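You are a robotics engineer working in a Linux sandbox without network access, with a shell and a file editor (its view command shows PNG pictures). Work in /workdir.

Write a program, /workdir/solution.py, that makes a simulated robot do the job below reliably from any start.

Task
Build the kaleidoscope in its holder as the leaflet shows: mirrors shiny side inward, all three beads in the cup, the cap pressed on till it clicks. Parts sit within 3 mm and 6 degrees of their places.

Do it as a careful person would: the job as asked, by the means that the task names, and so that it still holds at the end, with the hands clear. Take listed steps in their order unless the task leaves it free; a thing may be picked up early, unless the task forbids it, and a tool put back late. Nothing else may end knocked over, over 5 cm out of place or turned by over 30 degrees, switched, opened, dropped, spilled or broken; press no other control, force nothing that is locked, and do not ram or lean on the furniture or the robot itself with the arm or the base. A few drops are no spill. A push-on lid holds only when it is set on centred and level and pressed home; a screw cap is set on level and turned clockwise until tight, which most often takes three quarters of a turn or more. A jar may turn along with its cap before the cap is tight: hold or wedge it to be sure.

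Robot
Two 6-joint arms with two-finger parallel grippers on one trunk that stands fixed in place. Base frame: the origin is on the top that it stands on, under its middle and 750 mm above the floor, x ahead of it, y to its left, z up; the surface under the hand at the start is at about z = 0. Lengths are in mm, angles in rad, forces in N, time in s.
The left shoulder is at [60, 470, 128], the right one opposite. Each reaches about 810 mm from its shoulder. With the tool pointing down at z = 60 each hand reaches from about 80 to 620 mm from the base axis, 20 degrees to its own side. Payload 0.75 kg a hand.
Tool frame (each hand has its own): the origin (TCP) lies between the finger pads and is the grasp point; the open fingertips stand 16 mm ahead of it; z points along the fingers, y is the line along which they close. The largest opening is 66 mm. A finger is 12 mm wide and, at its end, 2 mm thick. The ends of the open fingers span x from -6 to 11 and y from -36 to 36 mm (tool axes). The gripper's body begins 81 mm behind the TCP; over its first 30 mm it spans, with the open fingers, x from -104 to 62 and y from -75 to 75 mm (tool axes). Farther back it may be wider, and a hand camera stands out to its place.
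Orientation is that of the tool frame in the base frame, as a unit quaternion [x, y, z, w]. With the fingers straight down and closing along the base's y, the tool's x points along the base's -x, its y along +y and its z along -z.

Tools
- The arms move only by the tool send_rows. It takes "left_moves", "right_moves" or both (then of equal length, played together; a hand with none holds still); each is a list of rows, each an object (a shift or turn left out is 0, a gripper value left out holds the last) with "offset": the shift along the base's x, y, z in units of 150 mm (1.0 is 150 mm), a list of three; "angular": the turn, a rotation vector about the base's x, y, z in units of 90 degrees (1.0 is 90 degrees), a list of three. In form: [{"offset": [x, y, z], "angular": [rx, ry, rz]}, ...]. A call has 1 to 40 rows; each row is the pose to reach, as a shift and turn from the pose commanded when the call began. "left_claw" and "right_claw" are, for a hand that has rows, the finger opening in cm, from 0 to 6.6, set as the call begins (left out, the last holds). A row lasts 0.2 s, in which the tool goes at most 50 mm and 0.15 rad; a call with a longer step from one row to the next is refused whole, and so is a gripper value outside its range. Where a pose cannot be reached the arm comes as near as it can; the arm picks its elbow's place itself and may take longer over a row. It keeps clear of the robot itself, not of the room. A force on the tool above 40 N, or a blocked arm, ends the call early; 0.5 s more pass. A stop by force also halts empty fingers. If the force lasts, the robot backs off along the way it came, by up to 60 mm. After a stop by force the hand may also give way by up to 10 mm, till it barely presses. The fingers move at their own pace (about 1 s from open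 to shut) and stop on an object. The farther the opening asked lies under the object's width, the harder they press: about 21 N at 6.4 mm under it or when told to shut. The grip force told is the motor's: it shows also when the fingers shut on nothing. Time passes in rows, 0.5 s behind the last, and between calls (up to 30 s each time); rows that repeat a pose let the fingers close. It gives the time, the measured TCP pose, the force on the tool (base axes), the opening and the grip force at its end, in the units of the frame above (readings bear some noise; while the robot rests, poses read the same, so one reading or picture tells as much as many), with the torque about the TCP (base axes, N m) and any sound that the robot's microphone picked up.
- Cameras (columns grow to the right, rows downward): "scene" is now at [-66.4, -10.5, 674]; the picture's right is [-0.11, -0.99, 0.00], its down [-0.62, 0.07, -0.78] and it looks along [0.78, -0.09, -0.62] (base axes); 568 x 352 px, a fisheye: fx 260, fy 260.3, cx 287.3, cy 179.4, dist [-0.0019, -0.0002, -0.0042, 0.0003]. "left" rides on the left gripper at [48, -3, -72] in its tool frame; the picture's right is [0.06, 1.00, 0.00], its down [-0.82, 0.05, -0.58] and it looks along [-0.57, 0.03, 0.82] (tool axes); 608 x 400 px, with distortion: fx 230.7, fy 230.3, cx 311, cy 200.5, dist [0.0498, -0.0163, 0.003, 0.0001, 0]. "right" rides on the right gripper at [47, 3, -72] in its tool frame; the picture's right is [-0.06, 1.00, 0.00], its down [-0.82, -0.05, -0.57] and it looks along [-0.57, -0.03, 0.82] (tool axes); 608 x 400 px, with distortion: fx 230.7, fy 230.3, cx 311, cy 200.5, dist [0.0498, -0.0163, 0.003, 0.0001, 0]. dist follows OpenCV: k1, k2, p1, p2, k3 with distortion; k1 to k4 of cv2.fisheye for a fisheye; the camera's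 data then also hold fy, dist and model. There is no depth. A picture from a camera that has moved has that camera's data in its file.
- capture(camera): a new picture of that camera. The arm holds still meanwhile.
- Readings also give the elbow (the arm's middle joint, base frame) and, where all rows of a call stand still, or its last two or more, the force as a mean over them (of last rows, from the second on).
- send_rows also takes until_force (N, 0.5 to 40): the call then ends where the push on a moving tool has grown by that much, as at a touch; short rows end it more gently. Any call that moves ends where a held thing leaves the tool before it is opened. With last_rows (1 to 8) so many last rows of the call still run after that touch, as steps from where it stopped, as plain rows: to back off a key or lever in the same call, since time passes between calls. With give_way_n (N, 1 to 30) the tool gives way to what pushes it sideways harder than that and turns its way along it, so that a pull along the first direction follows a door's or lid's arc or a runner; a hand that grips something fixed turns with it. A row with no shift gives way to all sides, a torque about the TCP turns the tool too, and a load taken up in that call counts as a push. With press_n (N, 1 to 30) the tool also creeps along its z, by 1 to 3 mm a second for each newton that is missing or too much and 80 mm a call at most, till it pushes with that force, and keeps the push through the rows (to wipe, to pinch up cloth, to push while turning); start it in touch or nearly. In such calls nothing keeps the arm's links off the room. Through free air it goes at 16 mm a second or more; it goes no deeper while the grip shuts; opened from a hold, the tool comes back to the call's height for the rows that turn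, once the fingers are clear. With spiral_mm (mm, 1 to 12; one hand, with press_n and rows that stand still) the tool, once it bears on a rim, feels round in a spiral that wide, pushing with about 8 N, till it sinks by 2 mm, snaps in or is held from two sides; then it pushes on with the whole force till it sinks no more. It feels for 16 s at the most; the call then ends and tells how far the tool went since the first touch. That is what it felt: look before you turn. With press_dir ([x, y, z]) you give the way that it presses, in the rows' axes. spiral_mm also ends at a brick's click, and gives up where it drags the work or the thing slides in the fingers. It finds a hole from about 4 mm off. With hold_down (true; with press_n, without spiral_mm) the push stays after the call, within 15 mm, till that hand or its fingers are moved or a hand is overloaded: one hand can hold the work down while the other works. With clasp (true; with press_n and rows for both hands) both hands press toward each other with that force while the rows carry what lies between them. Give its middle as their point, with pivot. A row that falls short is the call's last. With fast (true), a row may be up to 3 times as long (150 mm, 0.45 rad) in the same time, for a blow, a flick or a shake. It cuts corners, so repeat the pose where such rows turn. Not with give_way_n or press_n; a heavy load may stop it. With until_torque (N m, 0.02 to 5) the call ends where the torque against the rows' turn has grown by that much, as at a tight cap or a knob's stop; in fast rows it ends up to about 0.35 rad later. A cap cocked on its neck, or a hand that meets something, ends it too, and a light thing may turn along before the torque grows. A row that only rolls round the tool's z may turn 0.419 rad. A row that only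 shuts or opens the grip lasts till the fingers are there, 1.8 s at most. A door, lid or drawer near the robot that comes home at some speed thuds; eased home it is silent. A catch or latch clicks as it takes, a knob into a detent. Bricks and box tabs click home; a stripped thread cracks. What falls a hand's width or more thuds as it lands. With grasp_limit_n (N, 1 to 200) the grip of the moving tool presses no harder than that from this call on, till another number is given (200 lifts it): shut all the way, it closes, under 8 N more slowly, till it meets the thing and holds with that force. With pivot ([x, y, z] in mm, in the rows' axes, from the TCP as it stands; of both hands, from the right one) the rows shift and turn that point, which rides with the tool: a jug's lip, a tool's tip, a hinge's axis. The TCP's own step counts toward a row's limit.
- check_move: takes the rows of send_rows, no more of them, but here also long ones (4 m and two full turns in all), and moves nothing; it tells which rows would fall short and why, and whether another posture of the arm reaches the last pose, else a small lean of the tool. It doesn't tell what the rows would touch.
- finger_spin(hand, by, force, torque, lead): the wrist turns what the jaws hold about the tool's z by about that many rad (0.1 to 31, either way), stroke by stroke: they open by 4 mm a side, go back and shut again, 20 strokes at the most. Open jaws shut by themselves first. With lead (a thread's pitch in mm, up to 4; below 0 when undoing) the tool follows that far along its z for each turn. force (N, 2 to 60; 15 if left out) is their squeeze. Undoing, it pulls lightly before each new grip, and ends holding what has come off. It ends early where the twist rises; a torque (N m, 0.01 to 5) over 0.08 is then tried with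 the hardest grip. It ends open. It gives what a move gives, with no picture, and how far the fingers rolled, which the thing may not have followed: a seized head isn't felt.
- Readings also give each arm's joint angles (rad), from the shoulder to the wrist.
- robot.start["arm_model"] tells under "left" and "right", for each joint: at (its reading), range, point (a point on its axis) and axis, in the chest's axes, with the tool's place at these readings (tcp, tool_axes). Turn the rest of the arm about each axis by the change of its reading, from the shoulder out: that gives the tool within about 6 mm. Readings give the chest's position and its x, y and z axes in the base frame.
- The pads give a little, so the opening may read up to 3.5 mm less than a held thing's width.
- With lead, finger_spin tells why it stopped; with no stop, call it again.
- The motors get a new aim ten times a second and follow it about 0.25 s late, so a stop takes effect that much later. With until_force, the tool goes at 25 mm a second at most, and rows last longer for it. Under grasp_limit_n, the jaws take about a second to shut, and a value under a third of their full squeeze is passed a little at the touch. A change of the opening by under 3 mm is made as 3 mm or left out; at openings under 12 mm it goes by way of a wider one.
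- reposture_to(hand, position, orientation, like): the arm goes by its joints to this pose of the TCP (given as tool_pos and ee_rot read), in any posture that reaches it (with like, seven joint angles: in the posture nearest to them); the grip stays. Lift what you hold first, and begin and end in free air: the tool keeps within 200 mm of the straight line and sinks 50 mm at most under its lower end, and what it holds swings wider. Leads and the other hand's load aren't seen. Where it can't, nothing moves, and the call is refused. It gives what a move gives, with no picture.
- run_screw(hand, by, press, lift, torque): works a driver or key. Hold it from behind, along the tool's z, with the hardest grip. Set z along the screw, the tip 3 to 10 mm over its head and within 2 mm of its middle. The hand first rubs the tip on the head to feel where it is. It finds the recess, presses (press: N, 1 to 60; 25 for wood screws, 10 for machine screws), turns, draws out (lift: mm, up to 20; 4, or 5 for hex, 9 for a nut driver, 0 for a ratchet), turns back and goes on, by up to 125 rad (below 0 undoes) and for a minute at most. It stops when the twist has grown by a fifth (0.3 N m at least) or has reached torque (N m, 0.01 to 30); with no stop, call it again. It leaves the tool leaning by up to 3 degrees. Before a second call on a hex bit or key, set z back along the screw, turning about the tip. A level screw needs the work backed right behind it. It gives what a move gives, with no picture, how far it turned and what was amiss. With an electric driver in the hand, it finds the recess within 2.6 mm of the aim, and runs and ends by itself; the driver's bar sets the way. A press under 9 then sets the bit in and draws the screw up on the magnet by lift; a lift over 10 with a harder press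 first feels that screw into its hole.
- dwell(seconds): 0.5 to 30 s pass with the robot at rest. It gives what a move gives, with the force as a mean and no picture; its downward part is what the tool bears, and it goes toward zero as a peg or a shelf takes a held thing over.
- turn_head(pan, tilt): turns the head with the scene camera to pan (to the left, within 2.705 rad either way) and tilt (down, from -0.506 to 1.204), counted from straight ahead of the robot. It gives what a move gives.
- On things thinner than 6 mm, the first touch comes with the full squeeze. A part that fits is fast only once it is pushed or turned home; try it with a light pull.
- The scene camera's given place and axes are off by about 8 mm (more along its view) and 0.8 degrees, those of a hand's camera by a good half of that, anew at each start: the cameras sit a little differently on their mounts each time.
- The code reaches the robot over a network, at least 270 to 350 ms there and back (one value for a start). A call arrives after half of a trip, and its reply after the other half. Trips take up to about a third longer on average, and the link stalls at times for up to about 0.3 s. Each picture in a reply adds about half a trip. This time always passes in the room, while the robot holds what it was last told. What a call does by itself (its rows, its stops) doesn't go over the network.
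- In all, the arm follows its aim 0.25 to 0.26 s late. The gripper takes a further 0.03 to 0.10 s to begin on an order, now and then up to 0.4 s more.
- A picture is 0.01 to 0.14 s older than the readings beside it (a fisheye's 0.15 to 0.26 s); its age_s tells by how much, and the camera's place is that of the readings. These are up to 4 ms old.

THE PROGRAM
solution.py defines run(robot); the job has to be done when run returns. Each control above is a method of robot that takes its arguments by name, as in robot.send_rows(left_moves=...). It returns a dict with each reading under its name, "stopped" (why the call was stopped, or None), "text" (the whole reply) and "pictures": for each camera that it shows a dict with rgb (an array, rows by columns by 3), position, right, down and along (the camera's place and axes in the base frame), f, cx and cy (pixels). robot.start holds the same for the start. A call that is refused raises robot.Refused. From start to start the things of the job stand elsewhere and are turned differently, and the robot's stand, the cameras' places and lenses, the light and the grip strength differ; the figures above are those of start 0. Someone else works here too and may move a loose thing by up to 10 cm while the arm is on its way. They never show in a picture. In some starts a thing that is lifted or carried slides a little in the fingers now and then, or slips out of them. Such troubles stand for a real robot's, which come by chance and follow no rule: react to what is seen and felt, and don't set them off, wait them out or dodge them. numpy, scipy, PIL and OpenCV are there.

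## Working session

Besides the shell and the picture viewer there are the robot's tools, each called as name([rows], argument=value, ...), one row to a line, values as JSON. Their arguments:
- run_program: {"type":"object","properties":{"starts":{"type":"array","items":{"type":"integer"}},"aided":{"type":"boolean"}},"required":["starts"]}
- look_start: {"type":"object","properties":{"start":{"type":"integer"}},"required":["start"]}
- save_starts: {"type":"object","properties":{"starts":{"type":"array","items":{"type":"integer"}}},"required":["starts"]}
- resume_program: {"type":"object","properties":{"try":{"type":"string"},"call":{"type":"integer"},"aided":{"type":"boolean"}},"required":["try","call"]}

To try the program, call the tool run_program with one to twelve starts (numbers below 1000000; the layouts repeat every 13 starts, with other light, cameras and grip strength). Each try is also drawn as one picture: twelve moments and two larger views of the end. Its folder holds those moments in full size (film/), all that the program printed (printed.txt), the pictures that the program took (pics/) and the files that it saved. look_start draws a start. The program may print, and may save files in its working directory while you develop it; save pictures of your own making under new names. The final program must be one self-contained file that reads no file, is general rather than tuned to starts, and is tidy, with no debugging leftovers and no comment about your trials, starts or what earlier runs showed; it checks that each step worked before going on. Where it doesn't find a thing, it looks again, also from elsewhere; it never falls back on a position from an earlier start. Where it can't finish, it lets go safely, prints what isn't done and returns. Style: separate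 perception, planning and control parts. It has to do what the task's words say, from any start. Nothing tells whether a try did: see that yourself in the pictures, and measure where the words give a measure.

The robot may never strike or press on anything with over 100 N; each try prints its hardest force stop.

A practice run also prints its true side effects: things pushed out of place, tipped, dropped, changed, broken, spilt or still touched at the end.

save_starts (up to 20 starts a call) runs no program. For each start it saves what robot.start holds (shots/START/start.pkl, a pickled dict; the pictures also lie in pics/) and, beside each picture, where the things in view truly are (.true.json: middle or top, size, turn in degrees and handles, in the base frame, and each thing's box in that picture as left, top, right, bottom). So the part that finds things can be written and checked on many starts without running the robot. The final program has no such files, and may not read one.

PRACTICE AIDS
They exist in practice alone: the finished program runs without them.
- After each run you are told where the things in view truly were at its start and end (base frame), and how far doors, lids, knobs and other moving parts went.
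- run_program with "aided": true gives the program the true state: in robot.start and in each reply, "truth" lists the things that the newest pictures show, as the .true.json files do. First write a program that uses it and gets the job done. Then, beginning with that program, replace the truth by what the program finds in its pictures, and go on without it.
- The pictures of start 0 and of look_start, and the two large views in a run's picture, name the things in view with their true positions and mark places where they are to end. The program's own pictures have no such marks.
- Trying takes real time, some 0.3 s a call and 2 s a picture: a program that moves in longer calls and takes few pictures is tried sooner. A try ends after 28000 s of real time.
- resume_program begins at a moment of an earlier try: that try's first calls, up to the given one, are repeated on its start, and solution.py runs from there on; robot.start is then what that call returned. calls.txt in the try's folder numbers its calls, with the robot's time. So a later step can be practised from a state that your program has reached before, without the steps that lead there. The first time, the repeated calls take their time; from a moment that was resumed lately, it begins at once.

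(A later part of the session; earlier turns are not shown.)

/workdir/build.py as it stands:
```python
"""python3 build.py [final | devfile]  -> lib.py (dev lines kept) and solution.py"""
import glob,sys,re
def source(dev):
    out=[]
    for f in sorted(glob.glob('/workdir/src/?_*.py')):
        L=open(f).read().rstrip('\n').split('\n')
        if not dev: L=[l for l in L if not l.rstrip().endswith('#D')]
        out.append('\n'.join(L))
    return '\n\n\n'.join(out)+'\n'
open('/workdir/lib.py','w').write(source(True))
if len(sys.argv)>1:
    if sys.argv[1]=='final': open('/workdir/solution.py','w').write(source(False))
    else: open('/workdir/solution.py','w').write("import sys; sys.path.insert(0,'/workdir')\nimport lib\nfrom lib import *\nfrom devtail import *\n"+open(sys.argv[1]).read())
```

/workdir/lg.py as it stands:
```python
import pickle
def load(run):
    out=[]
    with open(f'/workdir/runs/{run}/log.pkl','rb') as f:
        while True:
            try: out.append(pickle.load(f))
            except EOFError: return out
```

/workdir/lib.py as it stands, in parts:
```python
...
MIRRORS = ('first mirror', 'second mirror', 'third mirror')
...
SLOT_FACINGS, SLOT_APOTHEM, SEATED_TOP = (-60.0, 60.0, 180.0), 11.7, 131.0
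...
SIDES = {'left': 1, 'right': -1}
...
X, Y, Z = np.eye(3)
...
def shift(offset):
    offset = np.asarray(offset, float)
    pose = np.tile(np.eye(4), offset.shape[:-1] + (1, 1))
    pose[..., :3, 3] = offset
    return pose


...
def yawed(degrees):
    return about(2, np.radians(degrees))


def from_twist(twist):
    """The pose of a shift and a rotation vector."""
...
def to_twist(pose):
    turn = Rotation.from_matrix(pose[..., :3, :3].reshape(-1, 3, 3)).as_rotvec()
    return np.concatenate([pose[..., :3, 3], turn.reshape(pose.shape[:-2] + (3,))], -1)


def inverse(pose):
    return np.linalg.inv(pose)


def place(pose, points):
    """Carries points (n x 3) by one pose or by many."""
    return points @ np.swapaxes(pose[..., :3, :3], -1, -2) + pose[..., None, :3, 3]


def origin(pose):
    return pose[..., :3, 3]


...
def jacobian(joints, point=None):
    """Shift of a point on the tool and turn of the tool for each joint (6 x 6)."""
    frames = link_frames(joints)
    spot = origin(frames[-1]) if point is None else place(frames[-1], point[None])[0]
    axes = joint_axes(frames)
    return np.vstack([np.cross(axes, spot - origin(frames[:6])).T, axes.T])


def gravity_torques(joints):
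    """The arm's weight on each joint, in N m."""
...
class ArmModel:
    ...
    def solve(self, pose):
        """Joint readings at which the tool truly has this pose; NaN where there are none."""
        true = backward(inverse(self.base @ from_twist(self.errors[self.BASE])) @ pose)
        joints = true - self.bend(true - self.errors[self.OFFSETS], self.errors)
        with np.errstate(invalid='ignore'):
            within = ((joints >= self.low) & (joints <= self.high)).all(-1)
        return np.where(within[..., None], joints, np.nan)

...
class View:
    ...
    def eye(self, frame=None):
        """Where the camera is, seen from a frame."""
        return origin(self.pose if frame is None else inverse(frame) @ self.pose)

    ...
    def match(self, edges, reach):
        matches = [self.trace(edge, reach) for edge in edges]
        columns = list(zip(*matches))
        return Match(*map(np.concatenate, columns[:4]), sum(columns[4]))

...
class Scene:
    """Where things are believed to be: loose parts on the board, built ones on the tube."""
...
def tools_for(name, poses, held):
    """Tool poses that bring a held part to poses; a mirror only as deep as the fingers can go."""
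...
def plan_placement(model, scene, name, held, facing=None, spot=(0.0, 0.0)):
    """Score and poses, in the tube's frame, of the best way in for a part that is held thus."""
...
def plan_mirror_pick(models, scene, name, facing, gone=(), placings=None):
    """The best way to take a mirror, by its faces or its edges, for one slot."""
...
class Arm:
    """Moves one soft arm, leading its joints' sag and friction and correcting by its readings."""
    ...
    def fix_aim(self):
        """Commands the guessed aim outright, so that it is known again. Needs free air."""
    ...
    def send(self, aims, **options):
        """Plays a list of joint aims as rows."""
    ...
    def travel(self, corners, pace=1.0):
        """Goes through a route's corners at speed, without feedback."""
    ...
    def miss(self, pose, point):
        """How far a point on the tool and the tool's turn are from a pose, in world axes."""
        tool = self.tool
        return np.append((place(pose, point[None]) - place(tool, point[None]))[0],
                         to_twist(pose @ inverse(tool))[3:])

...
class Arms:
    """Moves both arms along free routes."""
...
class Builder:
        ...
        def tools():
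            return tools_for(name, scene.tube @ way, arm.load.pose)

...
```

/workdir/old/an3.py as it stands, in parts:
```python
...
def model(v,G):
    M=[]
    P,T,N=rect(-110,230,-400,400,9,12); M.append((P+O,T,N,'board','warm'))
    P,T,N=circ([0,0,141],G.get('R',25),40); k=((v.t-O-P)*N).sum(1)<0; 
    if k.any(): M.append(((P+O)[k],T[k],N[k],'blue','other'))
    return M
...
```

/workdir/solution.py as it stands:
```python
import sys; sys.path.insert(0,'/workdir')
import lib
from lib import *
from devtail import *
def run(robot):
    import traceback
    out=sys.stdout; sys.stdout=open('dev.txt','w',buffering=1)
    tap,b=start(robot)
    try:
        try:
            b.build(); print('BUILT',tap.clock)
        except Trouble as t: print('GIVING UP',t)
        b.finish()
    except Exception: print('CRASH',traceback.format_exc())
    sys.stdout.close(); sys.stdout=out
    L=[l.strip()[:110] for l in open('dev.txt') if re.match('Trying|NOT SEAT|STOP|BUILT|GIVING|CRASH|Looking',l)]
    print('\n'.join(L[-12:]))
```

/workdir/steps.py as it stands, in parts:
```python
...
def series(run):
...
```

View /workdir/v/a.png

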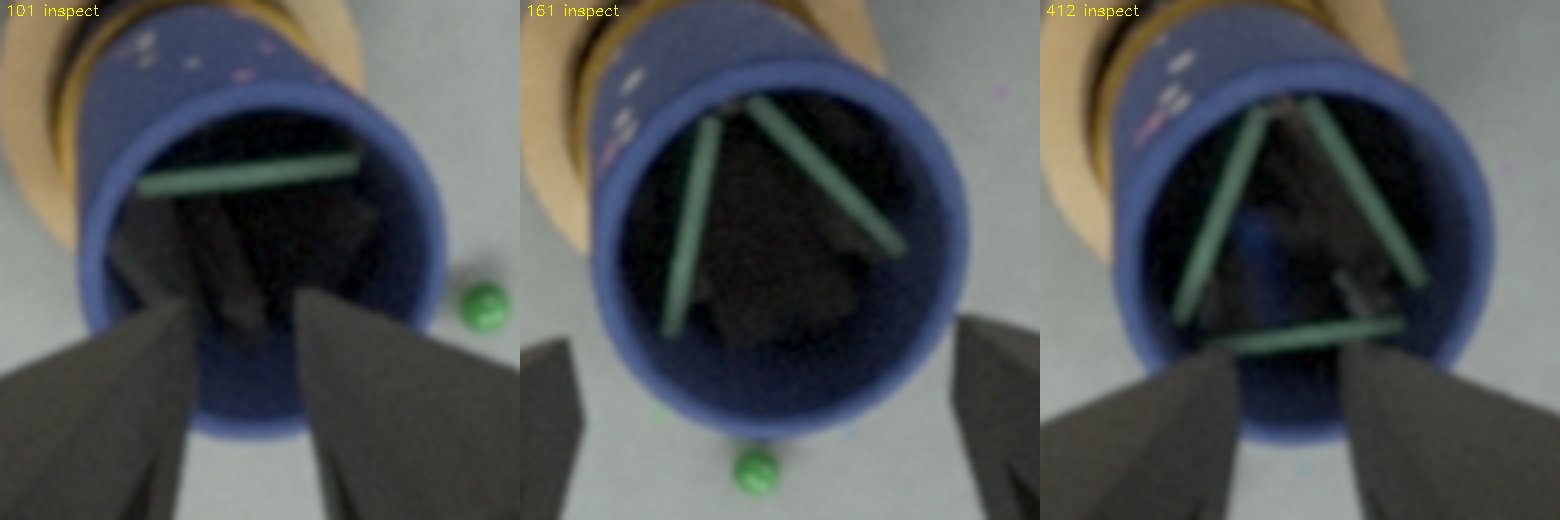

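```bash
cd /workdir; python3 steps.py 017_start41 right 246 250; echo; python3 steps.py 017_start41 right 282 286; echo; python3 steps.py 017_start41 right 354 358; echo; python3 steps.py 017_start34 right 162 165; grep -h -B1 "did not go on" runs/017_*/dev.txt | grep -v '^--' | paste - - | cut -c1-150
```

```text
246 3 told [  4.8 -10.1  46.2  -0.1 -52.9 -13.3] went [  2.1  -7.   47.3   2.  -52.7 -16. ] lag [  7.  -14.6   7.8   0.2  -4.9  -2. ]
247 3 told [  3.7   0.   27.9  -0.  -17.9  -8.6] went [  1.3  -2.1  26.2   2.1 -20.8  -8. ] lag [  9.3 -12.6   9.4  -1.8  -2.1  -2.6]
248 3 told [  3.9   0.   34.7  -0.  -27.3 -12.6] went [  3.4  -0.1  32.9   1.8 -29.1 -11. ] lag [  9.8 -12.5  11.3  -3.7  -0.3  -4.2]
249 3 told [  2.1   0.   31.4  -0.1 -26.5 -12.7] went [  0.7  -1.1  23.4  -3.9 -24.6 -10. ] lag [ 11.3 -11.4  19.3   0.2  -2.3  -6.9]
250 4 told [-13.2   0.   45.7  39.  -31.3 -38.7] went [ -6.1 -10.6  37.8  34.7 -26.4 -28. ] lag [  4.2  -0.9  27.1   4.2  -7.2 -17.6]

282 3 told [  0.   -0.   37.9   5.6 -30.9 -20.1] went [ -0.1   0.5  40.5   6.9 -34.8 -20. ] lag [ -3.6 -11.3   8.4  -0.5   1.4  -2.8]
283 3 told [  0.    0.   27.1   3.8 -22.2 -14.7] went [ -1.7  -0.   22.9   7.1 -23.1 -12. ] lag [ -2.  -11.3  12.6  -3.8   2.3  -5.5]
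284 3 told [  3.6   0.   34.6  -0.1 -27.2 -16.1] went [ -0.3  -1.2  35.8   2.  -27.1 -16. ] lag [  1.9 -10.1  11.4  -5.8   2.1  -5.5]
285 3 told [  5.3   0.   31.   -0.1 -31.2 -12.5] went [  0.3  -3.6  28.1   0.1 -32.1  -8. ] lag [  6.9  -6.5  14.4  -5.9   3.  -10.1]
286 4 told [  6.7  26.8  17.3  -0.  -16.  -11.8] went [ 0.2 -0.1 10.8  2.1 -9.1 -6. ] lag [ 13.4  20.4  20.9  -8.   -3.8 -15.9]

354 3 told [  8.1  -0.   26.3  -0.1 -30.1 -10. ] went [  2.4  -0.2   9.1  -1.6 -18.7   0. ] lag [ 1.7 -5.6  7.5 -1.8 -1.  -5. ]
355 4 told [  5.6   0.   47.4  -0.1 -41.3 -18.7] went [  1.9   0.3  44.1   4.9 -39.1 -23. ] lag [ 5.4 -5.9 10.9 -6.8 -3.3 -0.6]
356 3 told [  4.6   0.   34.2  -0.1 -32.2  -9.6] went [  0.1  -8.8  34.1   2.  -34.9  -2. ] lag [10.   2.8 10.9 -8.8 -0.5 -8.3]
357 4 told [  4.1  39.9   0.1  -0.    0.1 -15.6] went [  1.3  15.4   1.8   2.9   0.  -12. ] lag [ 12.8  27.5   9.2 -11.7  -0.5 -11.8]
358 3 told [  0.  -45.5   8.3   0.   -0.1   0. ] went [ 0.8 -5.5  2.2 -7.8  2.  -2. ] lag [ 12.  -12.6  15.2  -3.8  -2.5  -9.8]

162 3 told [ -3.2  -0.   25.1   0.  -13.7   3.9] went [ -0.   -7.7  20.9  -5.  -15.3   7. ] lag [-8.  -3.1  2.4  9.   0.1 -0.3]
163 4 told [ -4.5  -0.   47.6   0.1 -35.3   9.7] went [ -8.7  -2.1  51.8   9.  -40.2  10. ] lag [-3.7 -1.1 -1.8 -0.1  5.  -0.6]
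164 3 told [ -1.7  -0.   26.3   0.  -25.1   0. ] went [ -0.2  -0.3  31.1  -4.  -27.8   0. ] lag [-5.2 -0.8 -6.5  4.   7.6 -0.6]
165 3 told [ -2.7  -0.   24.4   0.1 -25.4   9. ] went [ -1.1  -1.4  13.2   0.  -16.1   4. ] lag [-6.9  0.6  4.7  4.  -1.7  4.4]
    down False [ -2.3  -0.8 -72.3  -0.9   1.5   0.3] [ -9.5 -14.9   0.6]	Trying again: the first mirror did not go on freely.
    down True [-0.3 -0.5 -4.7 -0.4 -0.4 -0.5] [ 7.3 12.   3.3]	Trying again: the first mirror did not go on freely.
    down True [-0.4  0.4 -4.7 -0.4 -0.   0.4] [10.9 15.8  2.7]	Trying again: the first mirror did not go on freely.
    down False [ -0.9  -2.3 -70.5  -1.6   0.5   0.3] [ 9.9  6.9 10.1]	Trying again: the third mirror did not go on freely.
    down False [ -0.4  -0.4 -33.4   0.5   0.7  -0.5] [ 11.1 -10.8   8.3]	Trying again: the cap did not go on freely.
    down False [ -3.1  -0.7 -73.2  -1.8   0.5   0.3] [8.7 5.8 5.3]	Trying again: the third mirror did not go on freely.
    down True [ 1.9 -1.4 -5.7 -0.5  0.1  0. ] [-6.1 -7.7  7.3]	Trying again: the second mirror did not go on freely.
    down False [  0.7  -2.3 -17.7  -0.7   0.3   0.3] [6.9 5.9 6.3]	Trying again: the second mirror did not go on freely.
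    down False [ -2.7   1.1 -18.6  -0.2   0.4   0.6] [3.5 0.8 8.8]	Trying again: the second mirror did not go on freely.
    down False [ -1.8  -4.2 -79.   -1.5   1.    0.3] [ 9.3  9.  12.7]	Trying again: the second mirror did not go on freely.
    down True [-0.6  0.7 -5.6  0.4  0.4  0.4] [-6.6 -8.5  6.7]	Trying again: the second mirror did not go on freely.
    down False [  0.9   1.1 -63.6   0.9   0.9  -0.3] [10.9 -6.5 11.3]	Trying again: the collar did not go on freely.
```

```bash
cd /workdir; cat > held.py <<'E'
import sys,glob,re,numpy as np
for f in sorted(sum([glob.glob(f'runs/{p}*/dev.txt') for p in sys.argv[1:]],[])):
    for l in open(f):
        m=re.match(r'\s+(held|confirm|seat|tube|note) (.*?) #(\d+) share ([\d.]+)(?: at \[(.*?)\] tilt ([\d.]+))?(?: moved \[(.*?)\])?(?: ERR \[(.*?)\] t(-?\d+))?',l)
        if not m: continue
        v=lambda s:np.array(s.split(),float) if s else np.zeros(6)
        mv,er=v(m[7]),v(m[8]); sh=float(m[4])
        bead='bead' in m[2]
        if np.linalg.norm(mv[:3])>3.5 or np.linalg.norm(mv[3:])>2.5 or np.linalg.norm(er[:2])>(3.5 if bead else 2.3) or sh<0.5:
            print(f.split('/')[1][-7:],re.sub(' +',' ',l.strip())[:150])
E
python3 held.py 017; sed -n '/mount yellow/,/seat yellow/p' runs/017_start45/dev.txt | cut -c1-150
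```

```text
start34 note green bead #38 share 0.90 at [ 73.5 113.2 16.2] tilt 0.0 ERR [ -38.5 -114.8 -0.8] t0
start34 held cup #395 share 0.45 at [ -1.6 1. 172.4] tilt 0.6 moved [-0.9 -0.1 0.1 -0.5 0.3 -0. ] ERR [-0.6 -1. 0.4] t1
start35 held third mirror #170 share 0.96 at [ -11.4 -294.3 106.3] tilt 0.9 moved [-0.6 -0.4 0.1 0.1 -0. -0. ] ERR [ 0.6 -2.3 0.3] t1
start35 held cup #279 share 0.34 at [-12.7 358.2 68. ] tilt 3.4 moved [-0.3 -0.5 1.4 0.2 -3.3 -0. ] ERR [-0.7 0.2 2. ] t3
start35 held cup #282 share 0.53 at [ 1.4 -0.4 173.3] tilt 3.5 moved [-0.8 0.5 1. 1.1 -3.6 0. ] ERR [0.4 0.6 1.3] t2
start36 held cup #284 share 0.49 at [ -0.8 -0.9 174.6] tilt 0.8 moved [ 1.2 0.3 1.5 0.5 -0.4 0. ] ERR [1.2 0.1 0.6] t1
start36 held red bead #332 share 0.65 at [ 9.5 -0.1 191.3] tilt 0.1 moved [ 0.7 0.7 -1. -0. 0. -0. ] ERR [ 2.5 2.9 -1.7] t16
start37 note red bead #34 share 0.97 at [131.2 323.2 16.9] tilt 0.0 ERR [100.2 166.2 -0.1] t0
start37 held collar #242 share 0.60 at [ 61.9 -102.7 60.4] tilt 2.8 moved [ 1.4 1.2 0.1 -2. 1.6 0. ] ERR [ 0.9 0.3 -0.6] t1
start37 held cup #297 share 0.40 at [ -1.7 0.7 173.6] tilt 0.6 moved [-0.4 -0.7 -0.4 -0.4 0.1 0. ] ERR [-0.7 -0.3 -0.4] t1
start37 held green bead #407 share 0.50 at [114.1 4.7 57.2] tilt 0.5 moved [ 0.2 1.4 -0.3 -0. -0. -0. ] ERR [ 0.1 3.7 -0.8] t0
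start37 held green bead #409 share 0.70 at [ -4.1 -6.2 191.1] tilt 0.7 moved [ 0.3 -0.4 -2.1 -0. -0. -0. ] ERR [ 3.9 -1.2 0.1] t26
start37 held cap #475 share 0.91 at [ -0.9 3.8 203.7] tilt 6.6 moved [-0.2 1.1 0.3 -5.2 2.1 -0. ] ERR [-0.9 0.8 0.7] t6
start37 held cap #479 share 0.41 at [ -0.5 3.6 205.9] tilt 6.3 moved [ 0.2 -0.6 2.1 0.3 -0.2 0. ] ERR [-0.5 -0.4 0.9] t6
start38 confirm second mirror #43 share 0.00 at [ -10.7 -230.7 67.3] tilt 1.3 ERR [ 0.3 -0.7 0.3] t1
start38 held second mirror #53 share 0.00 at [ -10.1 -232.4 109.1] tilt 1.5 moved [-0. 0. -0. 0. -0. -0.] ERR [-0.1 -1.4 0.1] t1
start38 held second mirror #55 share 0.00 at [ -5.1 -10.7 214.5] tilt 0.5 moved [ 0. 0. 0. -0. -0. -0.] ERR [ 0.9 -0.7 0.5] t1
start38 held first mirror #112 share 0.88 at [-11.9 7.4 207.3] tilt 6.3 moved [-1.2 -0.9 -3.9 0.3 0.4 0. ] ERR [-0.9 0.4 1.3] t6
start38 held third mirror #167 share 0.59 at [ 11. -3.4 210.9] tilt 2.5 moved [ 0.6 -0.2 -0.7 -0. -0. -0. ] ERR [ 0. -2.4 1.9] t6
start38 held cup #313 share 0.41 at [ 0. 0.5 169.1] tilt 1.0 moved [-0.4 -1. -0.6 0.2 0.5 0. ] ERR [0. 0.5 1.1] t1
start40 note red bead #37 share 0.83 at [34. 69.2 17.2] tilt 0.0 ERR [-113. -30.8 0.2] t0
start40 held cup #292 share 0.41 at [ 1.8 0.4 172. ] tilt 0.7 moved [ 0.3 -0.6 0.1 -0.3 -0.4 -0. ] ERR [0.8 0.4 1. ] t0
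start41 note green bead #38 share 0.97 at [105.2 -15.8 17.6] tilt 0.0 ERR [ 6.2 -145.8 0.6] t0
start41 held second mirror #187 share 0.88 at [ 11.3 1.5 208.6] tilt 1.1 moved [-0.1 -2.7 -2.7 -1.1 -0.2 0. ] ERR [0.3 0.5 1.6] t1
start41 held collar #438 share 0.85 at [ 101.6 -251.8 59.4] tilt 3.4 moved [ 0.5 0.3 -0.3 1.6 2.5 0. ] ERR [ 0.6 -0.8 -0.6] t0
start41 held cup #494 share 0.30 at [ 0.3 -0.1 172.2] tilt 0.3 moved [ 0.2 -0.8 0.3 -0. -0.3 0. ] ERR [ 0.3 -1.1 0.2] t1
start41 held green bead #611 share 0.70 at [ -1.7 -4.6 195.2] tilt 0.4 moved [-0.4 0.4 -0.8 -0. 0. 0. ] ERR [ 3.3 -1.6 -0.8] t3
start41 held cap #655 share 0.87 at [ 1.7 -0.2 202.7] tilt 2.5 moved [ 0. 0.5 -0.5 0.1 -2.7 -0. ] ERR [-0.3 0.8 0.7] t2
start42 note yellow bead #36 share 0.76 at [ 44.2 -96. 17.9] tilt 0.0 ERR [-130.8 -91. 0.9] t0
start44 held cup #296 share 0.38 at [ 2.1 1.2 170.6] tilt 0.6 moved [-0.1 0.6 -0.3 0.5 -0. -0. ] ERR [1.1 1.2 1.6] t1
start45 note red bead #35 share 0.92 at [ 70.1 -37.5 17. ] tilt 0.0 ERR [ 152.1 -145.5 -10. ] t0
start45 note yellow bead #35 share 0.92 at [74.3 56.1 17.2] tilt 0.0 ERR [156.3 -51.9 -9.8] t0
start45 note green bead #35 share 0.93 at [ 85.3 -69.5 16.7] tilt 0.0 ERR [ 167.3 -177.5 -10.3] t0
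start45 held cup #300 share 0.43 at [ 0.3 2.1 173.3] tilt 0.6 moved [ 0.4 1.1 1.5 0.4 -0.2 -0. ] ERR [0.3 0.1 1.3] t1
start45 note yellow bead #368 share 0.80 at [ 266.2 -297.8 8.2] tilt 0.0 ERR [ 181.2 -228.8 -8.8] t0
start45 note yellow bead #376 share 0.38 at [ 270.8 -103.9 9. ] tilt 0.0 ERR [185.8 -34.9 -8. ] t0
start45 note yellow bead #380 share 0.35 at [208.4 -72.9 17.2] tilt 0.0 ERR [123.4 -3.9 0.2] t0
start45 note yellow bead #384 share 0.35 at [208.4 -72.9 17.2] tilt 0.0 ERR [123.4 -3.9 0.2] t0
start45 note yellow bead #388 share 0.38 at [ -19.3 -246.8 16.9] tilt 0.0 ERR [-104.3 -177.8 -0.1] t0
start45 note yellow bead #392 share 0.35 at [208.4 -72.9 17.2] tilt 0.0 ERR [123.4 -3.9 0.2] t0
start45 note yellow bead #396 share 0.33 at [ -5.8 -218.1 17.9] tilt 0.0 ERR [ -90.8 -149.1 0.9] t0
start45 note yellow bead #400 share 0.23 at [210.5 -69.5 15.1] tilt 0.0 ERR [125.5 -0.5 -1.9] t0
start45 note yellow bead #404 share 0.46 at [-91.5 -3.8 17.1] tilt 0.0 ERR [ -91.5 -3.8 -134.9] t0
start45 note yellow bead #408 share 0.46 at [-91.5 -3.8 17.1] tilt 0.0 ERR [ -91.5 -3.8 -134.9] t0
start45 note yellow bead #413 share 0.44 at [205.7 -67.5 16.2] tilt 0.0 ERR [120.7 1.5 -0.8] t0
start45 note yellow bead #419 share 0.44 at [205.7 -67.5 16.2] tilt 0.0 ERR [120.7 1.5 -0.8] t0
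[357 610s] mount yellow bead
[357 610s] take yellow bead left score 6.4 az -80 lean 32
   confirm yellow bead #362 share 1.00 at [73.6 56.2 17.1] tilt 0.0 ERR [-0.4  0.2  0.1] t0
    settle 1 [-0.5  0.7  0.  -0.   0.1  0.2]
   note yellow bead #368 share 0.80 at [ 266.2 -297.8    8.2] tilt 0.0 ERR [ 181.2 -228.8   -8.8] t0
Trying again: the yellow bead is no longer where it was.
[371 636s] mount yellow bead
[371 636s] take yellow bead right score 5.4 az 16 lean 36
   note yellow bead #376 share 0.38 at [ 270.8 -103.9    9. ] tilt 0.0 ERR [185.8 -34.9  -8. ] t0
Trying again: the yellow bead is no longer where it was.
[376 647s] mount yellow bead
[376 647s] search yellow bead
   note yellow bead #380 share 0.35 at [208.4 -72.9  17.2] tilt 0.0 ERR [123.4  -3.9   0.2] t0
   note yellow bead #384 share 0.35 at [208.4 -72.9  17.2] tilt 0.0 ERR [123.4  -3.9   0.2] t0
   note yellow bead #388 share 0.38 at [ -19.3 -246.8   16.9] tilt 0.0 ERR [-104.3 -177.8   -0.1] t0
   note yellow bead #392 share 0.35 at [208.4 -72.9  17.2] tilt 0.0 ERR [123.4  -3.9   0.2] t0
   note yellow bead #396 share 0.33 at [  -5.8 -218.1   17.9] tilt 0.0 ERR [ -90.8 -149.1    0.9] t0
   note yellow bead #400 share 0.23 at [210.5 -69.5  15.1] tilt 0.0 ERR [125.5  -0.5  -1.9] t0
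   note yellow bead #404 share 0.46 at [-91.5  -3.8  17.1] tilt 0.0 ERR [ -91.5   -3.8 -134.9] t0
   note yellow bead #408 share 0.46 at [-91.5  -3.8  17.1] tilt 0.0 ERR [ -91.5   -3.8 -134.9] t0
   note yellow bead #413 share 0.44 at [205.7 -67.5  16.2] tilt 0.0 ERR [120.7   1.5  -0.8] t0
   note yellow bead #419 share 0.44 at [205.7 -67.5  16.2] tilt 0.0 ERR [120.7   1.5  -0.8] t0
   note yellow bead #424 share 1.00 at [  1.  114.8  16.8] tilt 0.0 ERR [0.  0.8 0.8] t105
[424 742s] take yellow bead left score 6.7 az -40 lean 28
   confirm yellow bead #429 share 1.00 at [  1.  114.8  16.7] tilt 0.0 ERR [-0.   0.8  0.7] t105
    settle 2 [-0.2  0.7  0.7  0.2  0.2  0. ]
   confirm yellow bead #436 share 1.00 at [  0.9 114.7  16.6] tilt 0.0 ERR [-0.1  0.7  0.6] t105
    settle 0 [-0.4  0.3 -0.5  0.2 -0.4  0.1]
    width 14.3
   held yellow bead #448 share 1.00 at [  3.3 114.6  54.8] tilt 0.2 moved [ 0.7 -1.6 -1.1 -0.   0.   0. ] ERR [ 0.3 -0.4 -1.2] t104
[448 780s] hover yellow bead score 3.4
    settle 0 [ 1.   1.3 -1.1 -0.1 -0.2 -0. ]
   held yellow bead #450 share 0.90 at [ -4.7   4.  191.1] tilt 0.4 moved [ 0.7 -0.3 -0.5  0.   0.  -0. ] ERR [ 0.3 -2.  -0.9] t105
    settle 1 [-1.   1.  -0.4 -0.1  0.2  0.4]
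[451 785s] down yellow bead
    down True [-0.3 -0.3 -0.2  0.1  0.1  0. ] [ 15.7 -15.4   4.6]
[459 798s] inspect
   seat yellow bead #462 share 1.00 at [ -6.5  11.4 150.1] tilt 0.3 ERR [-0.5  0.4  0.1] t75
```

```bash
cd /workdir; cat > fr.py <<'E'
from steps import *
import glob,pickle
D=[]
for d in sorted(glob.glob('runs/017_*')+glob.glob('runs/016_*')):
    run=d.split('/')[1]; S=series(run)
    for side in SIDES:
        for e in S[side]:
            if e['grip'] or not e['tag'] or e['tag'].startswith(('press',)): continue
            D.append((run,side,e['tag'].split()[0],e['rows'],e['q0'],e['q1'],e['a0'],e['a1'],e['n'],e['tag']))
pickle.dump(D,open('/tmp/fr.pkl','wb'))
E
python3 fr.py; cat > fr2.py <<'E'
from steps import *
import pickle
D=pickle.load(open('/tmp/fr.pkl','rb'))
D=[d for d in D if d[3]<=4 and d[2] in('take','hover','watch')]
run=np.array([d[0][-2:]+d[1][0] for d in D]); q0,q1,a0,a1=(np.array([d[i] for d in D]) for i in (4,5,6,7)); tag=np.array([d[2] for d in D])
g=gravity_torques(q1); lag=(a1+Arm.SAG*g-q1)*1000; went=(q1-q0)*1000; told=(a1-a0)*1000
print(len(D))
def stat(m,j):
    p=m&(went[:,j]>3)&(told[:,j]>1); n=m&(went[:,j]<-3)&(told[:,j]<-1)
    if p.sum()<3 or n.sum()<3: return '      --      '
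    a,b=np.median(lag[p,j]),np.median(lag[n,j]); s=np.std(np.r_[lag[p,j]-a,lag[n,j]-b])
    return '%5.1f%5.1f s%3.1f'%((a-b)/2,(a+b)/2,s)
for r in sorted(set(run)): print(r,' | '.join(stat(run==r,j) for j in range(6)))
for t in sorted(set(tag)): print(t[:4],' | '.join(stat(tag==t,j) for j in range(6)))
for lo,hi in ((-1.2,-0.8),(-0.8,-0.5),(-0.5,-0.2),(-0.2,0.2),(0.2,1)): print(lo,' | '.join(stat((q1[:,2]>lo)&(q1[:,2]<hi),j) for j in range(6)))
for lo,hi in ((3,6),(6,12),(12,25),(25,100)): print('size',lo,' | '.join(stat((abs(went[:,j])>lo)&(abs(went[:,j])<hi),j) for j in range(6)))
E
python3 fr2.py
```

```text
2650
17l   4.0  0.2 s1.8 |  12.6 -0.7 s3.5 |   7.2  0.9 s6.0 |   1.5 -1.8 s4.3 |   2.2  1.4 s4.8 |   3.7  0.2 s4.9
17r   6.1 -0.5 s2.1 |  11.7 -1.8 s2.9 |   8.2  1.8 s5.1 |   1.7  1.8 s3.7 |   2.7 -0.6 s3.5 |   3.4 -0.6 s5.3
20l   5.4 -0.3 s1.3 |  12.9  1.2 s2.7 |       --       |   4.0 -2.1 s5.6 |   1.5  1.2 s3.1 |   7.1  1.1 s5.2
20r   3.4 -1.6 s1.3 |  12.5 -0.9 s3.6 |   7.5  1.1 s5.0 |   1.5 -0.1 s3.6 |   1.4 -0.6 s4.0 |   4.7  0.1 s3.8
24l   4.9  1.2 s1.4 |  14.1 -1.6 s3.0 |       --       |  -0.7 -2.0 s5.7 |   2.1  1.8 s5.3 |   3.4  1.1 s6.1
24r       --       |  12.0 -1.5 s2.5 |   5.4  3.0 s6.0 |   0.8  2.4 s3.0 |   1.3 -0.5 s5.0 |   4.4 -0.8 s4.9
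34l   3.6 -0.1 s1.2 |  13.5  0.4 s3.4 |   6.5 -3.6 s4.6 |   3.6 -1.7 s4.6 |   2.7  1.8 s4.5 |   3.3  0.1 s4.8
34r   5.7  0.6 s1.0 |  13.4 -0.7 s3.1 |  10.0  0.8 s5.6 |   0.3  0.5 s4.8 |   2.7 -1.2 s4.4 |   3.7  1.3 s5.2
35l   5.5  0.5 s1.5 |  11.4 -0.7 s3.5 |       --       |   1.3 -1.3 s4.0 |   1.4 -0.7 s3.8 |   5.3  1.5 s4.4
35r   6.0 -0.3 s1.6 |  13.6 -0.1 s2.7 |   6.2 -1.4 s5.6 |   2.3  2.7 s3.7 |   1.3  3.2 s4.8 |   5.1 -1.2 s3.6
36l   5.3 -0.1 s1.6 |  12.5 -2.6 s3.5 |   8.1  2.5 s6.5 |   2.5 -0.8 s4.6 |   1.6  1.4 s3.9 |   4.9  0.4 s5.5
36r   5.2  1.1 s1.8 |  13.4 -0.7 s4.2 |   6.5  1.9 s10.0 |   2.5  0.0 s3.4 |   2.2  0.0 s5.2 |   1.8  1.9 s4.1
37l   5.0  0.2 s1.0 |  12.9  0.4 s2.6 |   7.5 -2.3 s3.2 |   1.0 -1.9 s4.8 |   2.6  1.3 s3.5 |   4.2 -1.0 s5.4
37r   3.9 -0.4 s1.1 |  12.4 -0.4 s3.4 |   8.7  2.5 s6.5 |   1.6  0.1 s2.9 |   1.9 -1.1 s4.6 |   4.2 -0.3 s4.3
38l   4.1  0.4 s1.7 |  12.4 -1.0 s2.9 |       --       |   1.0 -0.8 s4.0 |   2.1 -0.8 s4.6 |   3.4  1.6 s3.8
38r   5.3 -0.5 s1.1 |  12.3 -0.7 s5.0 |   8.9 -1.4 s8.9 |   2.9 -1.1 s4.4 |   1.9  2.1 s5.4 |   7.0  0.9 s4.9
40l   4.8  0.3 s1.6 |  13.8 -2.2 s4.5 |   6.4  1.1 s5.6 |   2.1 -2.1 s4.7 |   2.6  0.7 s4.6 |   3.7  2.2 s5.5
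40r   3.7  0.6 s1.4 |  12.7  0.6 s2.9 |   6.4 -0.5 s5.7 |   1.9  0.7 s3.5 |   0.8  2.3 s5.1 |   4.0 -0.2 s4.7
41l   6.0  0.9 s2.1 |  10.3  0.9 s3.7 |   6.9 -3.0 s4.9 |   0.8  2.1 s6.2 |   3.5  0.8 s4.4 |   3.4 -1.3 s5.8
41r   4.3  1.1 s2.1 |  10.3 -1.5 s4.5 |   7.1  1.5 s7.2 |   0.3  0.7 s3.3 |   1.8  1.4 s4.9 |   4.4  0.0 s4.2
42l       --       |  14.1  0.0 s2.3 |   9.8  1.0 s3.5 |   2.1 -1.6 s5.4 |   3.8  0.9 s4.8 |   5.4  0.3 s5.1
42r       --       |  13.0 -0.5 s3.0 |   7.9  1.2 s4.7 |   1.6  1.9 s4.2 |   0.8 -1.4 s5.1 |   5.1 -0.5 s4.7
44l       --       |  12.7 -0.6 s3.2 |   8.0  1.8 s4.6 |   1.6 -3.8 s4.9 |   2.6 -1.5 s3.9 |   3.8  4.5 s6.1
44r   3.9  1.7 s0.6 |  13.0  0.8 s2.8 |   9.2 -1.3 s4.0 |   3.6  0.1 s4.0 |   3.1  1.4 s3.6 |   4.7 -1.9 s4.7
45l   3.6  0.5 s1.5 |  13.5 -2.4 s2.8 |       --       |   1.2  1.3 s5.7 |   3.3 -2.3 s3.8 |   6.2 -1.0 s6.7
45r   4.6 -0.4 s1.2 |  13.4  0.3 s4.3 |   6.4  0.2 s6.7 |   0.9 -0.7 s4.5 |   1.8  0.3 s4.2 |   2.1  2.5 s5.0
t0l   5.4  0.2 s1.2 |  12.4  1.6 s3.1 |       --       |   3.0 -1.8 s4.9 |   1.3  0.1 s4.2 |   5.4  1.2 s5.3
t0r   4.0 -0.0 s1.2 |  12.5 -1.8 s3.0 |   7.8  1.4 s4.7 |   1.5  2.1 s4.1 |   3.0  0.8 s3.7 |   4.7  0.4 s5.4
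hove   5.1  0.1 s1.3 |  14.0 -0.9 s4.4 |   8.6  2.4 s8.6 |   3.0  0.4 s2.3 |   1.7 -0.2 s4.8 |   4.5  1.0 s3.6
take   4.7  0.3 s1.8 |  12.5 -0.5 s3.5 |   8.2  0.7 s5.2 |   1.6  0.1 s4.8 |   2.0  0.3 s4.4 |   4.0  0.5 s5.4
watc   4.8  0.2 s1.5 |  12.5 -0.9 s5.0 |   4.6 -0.4 s10.2 |   2.3 -1.1 s2.8 |   2.4  1.0 s6.4 |   4.8  0.3 s3.9
-1.2   4.8  0.2 s1.3 |  13.4 -0.4 s5.1 |   6.2 -0.1 s10.1 |   2.4 -0.6 s3.0 |   1.6  0.1 s6.1 |   5.1  0.6 s4.3
-0.8   4.1 -0.3 s1.6 |  14.7 -0.3 s3.6 |   7.4  1.1 s6.5 |   1.7  1.1 s3.6 |   2.0  0.3 s5.0 |   4.1 -0.2 s4.3
-0.5   4.7  0.2 s1.6 |  14.1  0.8 s2.8 |   9.4  1.1 s5.2 |   3.1 -0.9 s4.7 |   2.5  0.3 s4.3 |   4.7  0.5 s4.9
-0.2   4.7  0.6 s1.7 |  12.9 -0.7 s2.6 |   7.9  0.2 s4.2 |   1.4  0.5 s5.0 |   1.9  0.0 s4.6 |   3.9  0.6 s5.4
0.2   5.0  0.2 s2.0 |  10.4 -1.0 s2.6 |   8.4  0.6 s3.1 |   1.6 -1.0 s5.0 |   2.2  0.7 s3.5 |   3.8  0.8 s6.0
size 3   4.9  0.3 s1.5 |  13.0 -0.9 s3.5 |   8.6  0.4 s5.8 |   2.3  0.1 s3.8 |   4.0  0.7 s4.3 |   5.9  0.3 s4.3
size 6   4.7  0.2 s1.8 |  12.2 -1.2 s3.9 |   8.2  0.2 s5.3 |   1.8  0.1 s4.5 |   2.6  0.5 s4.6 |   5.0 -0.0 s4.8
size 12   4.5  0.7 s2.2 |  12.4 -0.6 s3.4 |   8.0  0.6 s5.7 |   2.0 -0.0 s4.9 |   2.0  0.3 s4.5 |   3.7  0.7 s5.2
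size 25   6.2 -1.3 s2.5 |  12.6  0.5 s3.9 |   7.2  0.7 s7.8 |   0.6 -0.6 s5.1 |   1.3  0.3 s4.7 |   3.2  0.6 s5.9
```

```bash
cd /workdir; cat > fr3.py <<'E'
from steps import *
import pickle
np.set_printoptions(precision=2)
D=pickle.load(open('/tmp/fr.pkl','rb'))
key=[(d[0],d[1]) for d in D]; q0,q1,a0,a1=(np.array([d[i] for d in D]) for i in (4,5,6,7)); tag=np.array([d[2] for d in D]); n=np.array([d[8] for d in D]); rows=np.array([d[3] for d in D])
g=gravity_torques(q1); lag=(a1+Arm.SAG*g-q1)*1000; went=(q1-q0)*1000; told=(a1-a0)*1000
F=np.array([4.8,12.7,8,1.8,2.1,4.2]); r=lag-F*np.sign(went); ok=(abs(went)>3)&((rows<=4)&np.isin(tag,['take','hover','watch']))[:,None]
for d in (1,2,3,5):
    same=np.array([key[i]==key[i+d] and n[i+d]-n[i]<=d+2 for i in range(len(D)-d)])
    print(d,[round(np.corrcoef(r[:-d][m,j],r[d:][m,j])[0,1],2) for j in range(6) for m in [same&ok[:-d,j]&ok[d:,j]]])
print('std',[round(r[ok[:,j],j].std(),1) for j in range(6)])
m=ok[:,1]&ok[:,2]&ok[:,4]; print(np.corrcoef(r[m][:,[1,2,4]].T))
# regress the residual on things
for j in range(6):
    m=ok[:,j]; A=np.column_stack([np.sign(went[:,j]),np.sign(went[:,j])*abs(g[:,j]),np.ones(len(g)),g[:,j],np.clip(went[:,j],-60,60)/10])
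    c=np.linalg.lstsq(A[m],lag[m,j],rcond=None)[0]; print(j,m.sum(),c,'res %.1f'%(lag[m,j]-A[m]@c).std())
# periodic error?
for j in range(6):
    m=ok[:,j]; best=[]
    for w in np.arange(5,400,0.25):
        tot=0;cnt=0
        for k in set(key):
            mm=m&np.array([x==k for x in key]) if False else None
        z=abs((r[m,j]*np.exp(1j*w*q1[m,j])).mean()); best.append((z,w))
    print(j,sorted(best)[-2:])
E
python3 fr3.py
```

```text
1 [np.float64(0.45), np.float64(0.6), np.float64(0.32), np.float64(0.22), np.float64(0.21), np.float64(0.27)]
2 [np.float64(0.25), np.float64(0.44), np.float64(0.25), np.float64(-0.03), np.float64(0.07), np.float64(-0.01)]
3 [np.float64(0.19), np.float64(0.34), np.float64(0.16), np.float64(0.01), np.float64(0.09), np.float64(-0.02)]
5 [np.float64(0.25), np.float64(0.13), np.float64(0.11), np.float64(0.14), np.float64(0.09), np.float64(0.11)]
std [np.float64(1.8), np.float64(3.9), np.float64(6.9), np.float64(5.0), np.float64(5.2), np.float64(5.5)]
[[ 1.   -0.72  0.54]
 [-0.72  1.   -0.8 ]
 [ 0.54 -0.8   1.  ]]
0 618 [ 4.55 -0.    0.25  0.    0.27] res 1.8
1 1768 [ 4.37  1.13 -2.54  0.26  0.25] res 3.4
2 1594 [21.42 -4.9   6.78 -2.15  0.19] res 6.7
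3 1345 [-1.41  4.74 -0.16 -1.07  0.7 ] res 4.7
4 1782 [-0.05 -0.6   0.12 -0.16  0.57] res 5.0
5 1517 [3.06 0.   0.49 0.   0.17] res 5.4
0 [(np.float64(0.2598730429581382), np.float64(16.5)), (np.float64(0.2602597700306715), np.float64(16.25))]
1 [(np.float64(0.6469828117951285), np.float64(5.25)), (np.float64(0.6658930885455352), np.float64(5.0))]
2 [(np.float64(0.5179330470610963), np.float64(6.25)), (np.float64(0.5211471247558713), np.float64(6.5))]
3 [(np.float64(0.43355246599483266), np.float64(240.5)), (np.float64(0.43534706543050483), np.float64(240.25))]
4 [(np.float64(0.32056201483489494), np.float64(25.5)), (np.float64(0.3213520339869395), np.float64(25.25))]
5 [(np.float64(0.44263987945457356), np.float64(8.5)), (np.float64(0.45560523514013385), np.float64(8.75))]
```

```bash
cd /workdir; cat > dev5.py <<'E'
def make(variant):
    F=np.array([4.8,12.7,8.0,2.0,2.1,4.2])/1000
    def step(self,pose,point,**o):
        goal=self.model.solve(pose)
        lag=self.aim+self.SAG*gravity_torques(self.joints)-self.joints
        w=np.array([1,1,variant.get('wz',1),90,90,90])
        lever=jacobian(goal,point)*w[:,None]; wanted=lever@(goal-self.joints)
        S=self.SUBSETS[self.SUBSETS[:,3:].all(1)] if variant.get('wrist') else self.SUBSETS[1:]
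        if variant.get('all'): S=S[-1:]
        levers=lever*S[:,None]
        moves=np.linalg.solve(np.swapaxes(levers,1,2)@levers+np.eye(6),(wanted@levers)[...,None])[...,0]
        jit=np.array(variant.get('jit',[1.5,2.5,2.5,1,1,1]))/1000*S
        cost=((moves@lever.T-wanted)**2).sum(1)+((jit*np.linalg.norm(lever,axis=0))**2).sum(1)
        move=moves[cost.argmin()]; on=S[cost.argmin()]>0
        lead=np.where(on,F*np.tanh(move/variant.get('soft',1e-5))+self.bias,variant.get('hold',0.4)*lag)
        count=int(max(np.linalg.norm(wanted)/6,np.abs(move).max()/0.06))+1
        path=self.joints+np.outer(np.append(np.arange(1,count+1)/count,[1]*variant.get('rest',1)),move)
        self.send(path-self.SAG*gravity_torques(path)+lead)
        self.bias=0.85*self.bias+variant.get('gain',0.4)*(path[-1]-self.joints)*on
    return step
def run(robot):
    old=lib.Arm.step_to; lib.DEBUG=0
    V={'old':old,'abs':make({}),'all':make(dict(all=1)),'allsoft':make(dict(all=1,soft=0.0015)),'wrist':make(dict(wrist=1)),'wrist_z':make(dict(wrist=1,wz=0.4)),'rest':make(dict(wrist=1,rest=3))}
    sc=Scene(); arm=Arm(robot,'right'); arm.model.base=shift([-470,-25,0])@arm.model.shoulder
    arm.travel(np.array([arm.joints,Arms.PARKED])); arm.fix_aim(); m=arm.model
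    R={k:[] for k in V}
    for i,facing in enumerate(SLOT_FACINGS):
        sc.parts={MIRRORS[0]:shift([-11,-170,67])}
        pick=plan_mirror_pick([m],sc,MIRRORS[0],facing); held=inverse(pick.tool)@sc.parts[MIRRORS[0]]
        _,way=plan_placement(m,sc,MIRRORS[0],held,facing); tools=tools_for(MIRRORS[0],way,held); foot=place(held,-58*Z[None])[0]
        sh=shift(origin(m.base)); tools=sh@yawed(-22)@inverse(sh)@tools
        for rep in range(2):
          for k,f in V.items():
            arm.bias=np.zeros(6); arm.play=np.clip((arm.aim+arm.SAG*gravity_torques(arm.joints)-arm.joints)/arm.FRICTION,-1,1)
            arm.travel(np.array([arm.joints,m.solve(tools[0])+np.array([-0.1,-0.1,0.1,0,0,0]),m.solve(tools[0])]))
            e=[]
            for t in range(5): f(arm,tools[0],foot); e.append(arm.miss(tools[0],foot))
            turn=np.append(0*X,to_twist(inverse(tools[0])@tools[1])[3:]); w=origin(tools[1])-origin(tools[0])
            for s in np.arange(1,9)/11:
                P=shift(s*w)@tools[0]@from_twist(s*turn); f(arm,P,foot); e.append(arm.miss(P,foot))
            R[k].append(e)
    pickle.dump(R,open('R.pkl','wb'))
    for k in V:
        e=np.array(R[k]); lat=np.hypot(e[...,0],e[...,1]); rms=lambda a:np.sqrt((a**2).mean())
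        print('%8s settle %.2f z %.1f | down %.2f max %.1f z %.1f rot %.2f'%(k,rms(lat[:,1:5]),rms(e[:,1:5,2]),rms(lat[:,5:]),lat[:,5:].max(),rms(e[:,5:,2]),57*rms(e[:,5:,3:])))
E
python3 build.py dev5.py
```

```text
(no output)
```

run_program(starts=[34,38], aided=true)

```text
start 34: the program crashed; ended at 584 s after 394 calls; force stops 0; side effects: none; picture: runs/018_start34/film.png
truly, at the start (base frame, mm): mirror strip middle [459.0, -145.0, 67.0], turned 90.0 degrees; mirror strip middle [459.0, -205.0, 67.0], turned 90.0 degrees; mirror strip middle [459.0, -265.0, 67.0], turned 90.0 degrees; grip collar middle [594.0, 19.0, 20.0], turned -130.0 degrees; bead cup middle [399.0, -27.0, 27.0], turned -100.0 degrees; glass bead middle [583.0, 321.0, 17.0], turned 52.0 degrees; glass bead middle [582.0, 253.0, 17.0], turned -170.0 degrees; glass bead middle [543.0, 138.0, 17.0], turned -149.0 degrees; end cap middle [465.0, 219.0, 30.0], turned -64.0 degrees; kaleidoscope leaflet middle [213.0, 25.0, 133.0], turned 87.0 degrees; kaleidoscope tube middle [470.0, 25.0, 75.0], turned 90.0 degrees; kaleidoscope board middle [530.0, 25.0, 22.0], turned 90.0 degrees
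truly, at the end (base frame, mm): mirror strip middle [459.0, -145.0, 67.0], turned 90.0 degrees; mirror strip middle [459.0, -205.0, 67.0], turned 90.0 degrees; mirror strip middle [459.0, -265.0, 67.0], turned 90.0 degrees; grip collar middle [594.0, 19.0, 20.0], turned -130.0 degrees; bead cup middle [399.0, -27.0, 27.0], turned -100.0 degrees; glass bead middle [583.0, 321.0, 17.0], turned 52.0 degrees; glass bead middle [582.0, 253.0, 17.0], turned -170.0 degrees; glass bead middle [543.0, 138.0, 17.0], turned -149.0 degrees; end cap middle [465.0, 219.0, 30.0], turned -64.0 degrees; kaleidoscope leaflet middle [213.0, 25.0, 133.0], turned 87.0 degrees; kaleidoscope tube middle [470.0, 25.0, 75.0], turned 90.0 degrees; kaleidoscope board middle [530.0, 25.0, 22.0], turned 90.0 degrees
  r = _umath_linalg.det(a, signature=signature)
Traceback (most recent call last):
  File "solution.py", line 39, in run
    arm.travel(np.array([arm.joints,m.solve(tools[0])+np.array([-0.1,-0.1,0.1,0,0,0]),m.solve(tools[0])]))
    ~~~~~~~~~~^^^^^^^^^^^^^^^^^^^^^^^^^^^^^^^^^^^^^^^^^^^^^^^^^^^^^^^^^^^^^^^^^^^^^^^^^^^^^^^^^^^^^^^^^^^^
  File "/workdir/lib.py", line 1459, in travel
    steps = to_twist(inverse(tools[:-1]) @ tools[1:])
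  File "/workdir/lib.py", line 100, in to_twist
    turn = Rotation.from_matrix(pose[..., :3, :3].reshape(-1, 3, 3)).as_rotvec()
           ~~~~~~~~~~~~~~~~~~~~^^^^^^^^^^^^^^^^^^^^^^^^^^^^^^^^^^^^^
  File "scipy/spatial/transform/_rotation.pyx", line 1159, in scipy.spatial.transform._rotation.Rotation.from_matrix
numpy.linalg.LinAlgError: SVD did not converge

start 38: the program crashed; ended at 571 s after 394 calls; force stops 0; side effects: none; picture: runs/018_start38/film.png
truly, at the start (base frame, mm): mirror strip middle [459.0, -145.0, 67.0], turned 90.0 degrees; mirror strip middle [459.0, -205.0, 67.0], turned 90.0 degrees; mirror strip middle [459.0, -265.0, 67.0], turned 90.0 degrees; grip collar middle [585.0, 96.0, 20.0], turned -2.0 degrees; bead cup middle [394.0, 80.0, 27.0], turned -144.0 degrees; glass bead middle [641.0, 168.0, 17.0], turned -44.0 degrees; end cap middle [462.0, 319.0, 30.0], turned 175.0 degrees; kaleidoscope tube middle [470.0, 25.0, 75.0], turned 90.0 degrees; kaleidoscope leaflet middle [182.0, 93.0, 133.0], turned 86.0 degrees; kaleidoscope board middle [530.0, 25.0, 22.0], turned 90.0 degrees
truly, at the end (base frame, mm): mirror strip middle [459.0, -145.0, 67.0], turned 90.0 degrees; mirror strip middle [459.0, -205.0, 67.0], turned 90.0 degrees; mirror strip middle [459.0, -265.0, 67.0], turned 90.0 degrees; grip collar middle [585.0, 96.0, 20.0], turned -2.0 degrees; bead cup middle [394.0, 80.0, 27.0], turned -144.0 degrees; glass bead middle [641.0, 168.0, 17.0], turned -44.0 degrees; glass bead middle [552.0, 166.0, 17.0], turned -54.0 degrees; glass bead middle [597.0, 368.0, 17.0], turned 27.0 degrees; end cap middle [462.0, 319.0, 30.0], turned 175.0 degrees; kaleidoscope tube middle [470.0, 25.0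, 75.0], turned 90.0 degrees; kaleidoscope board middle [530.0, 25.0, 22.0], turned 90.0 degrees
  r = _umath_linalg.det(a, signature=signature)
Traceback (most recent call last):
  File "solution.py", line 39, in run
    arm.travel(np.array([arm.joints,m.solve(tools[0])+np.array([-0.1,-0.1,0.1,0,0,0]),m.solve(tools[0])]))
    ~~~~~~~~~~^^^^^^^^^^^^^^^^^^^^^^^^^^^^^^^^^^^^^^^^^^^^^^^^^^^^^^^^^^^^^^^^^^^^^^^^^^^^^^^^^^^^^^^^^^^^
  File "/workdir/lib.py", line 1459, in travel
    steps = to_twist(inverse(tools[:-1]) @ tools[1:])
  File "/workdir/lib.py", line 100, in to_twist
    turn = Rotation.from_matrix(pose[..., :3, :3].reshape(-1, 3, 3)).as_rotvec()
           ~~~~~~~~~~~~~~~~~~~~^^^^^^^^^^^^^^^^^^^^^^^^^^^^^^^^^^^^^
  File "scipy/spatial/transform/_rotation.pyx", line 1159, in scipy.spatial.transform._rotation.Rotation.from_matrix
numpy.linalg.LinAlgError: SVD did not converge
```

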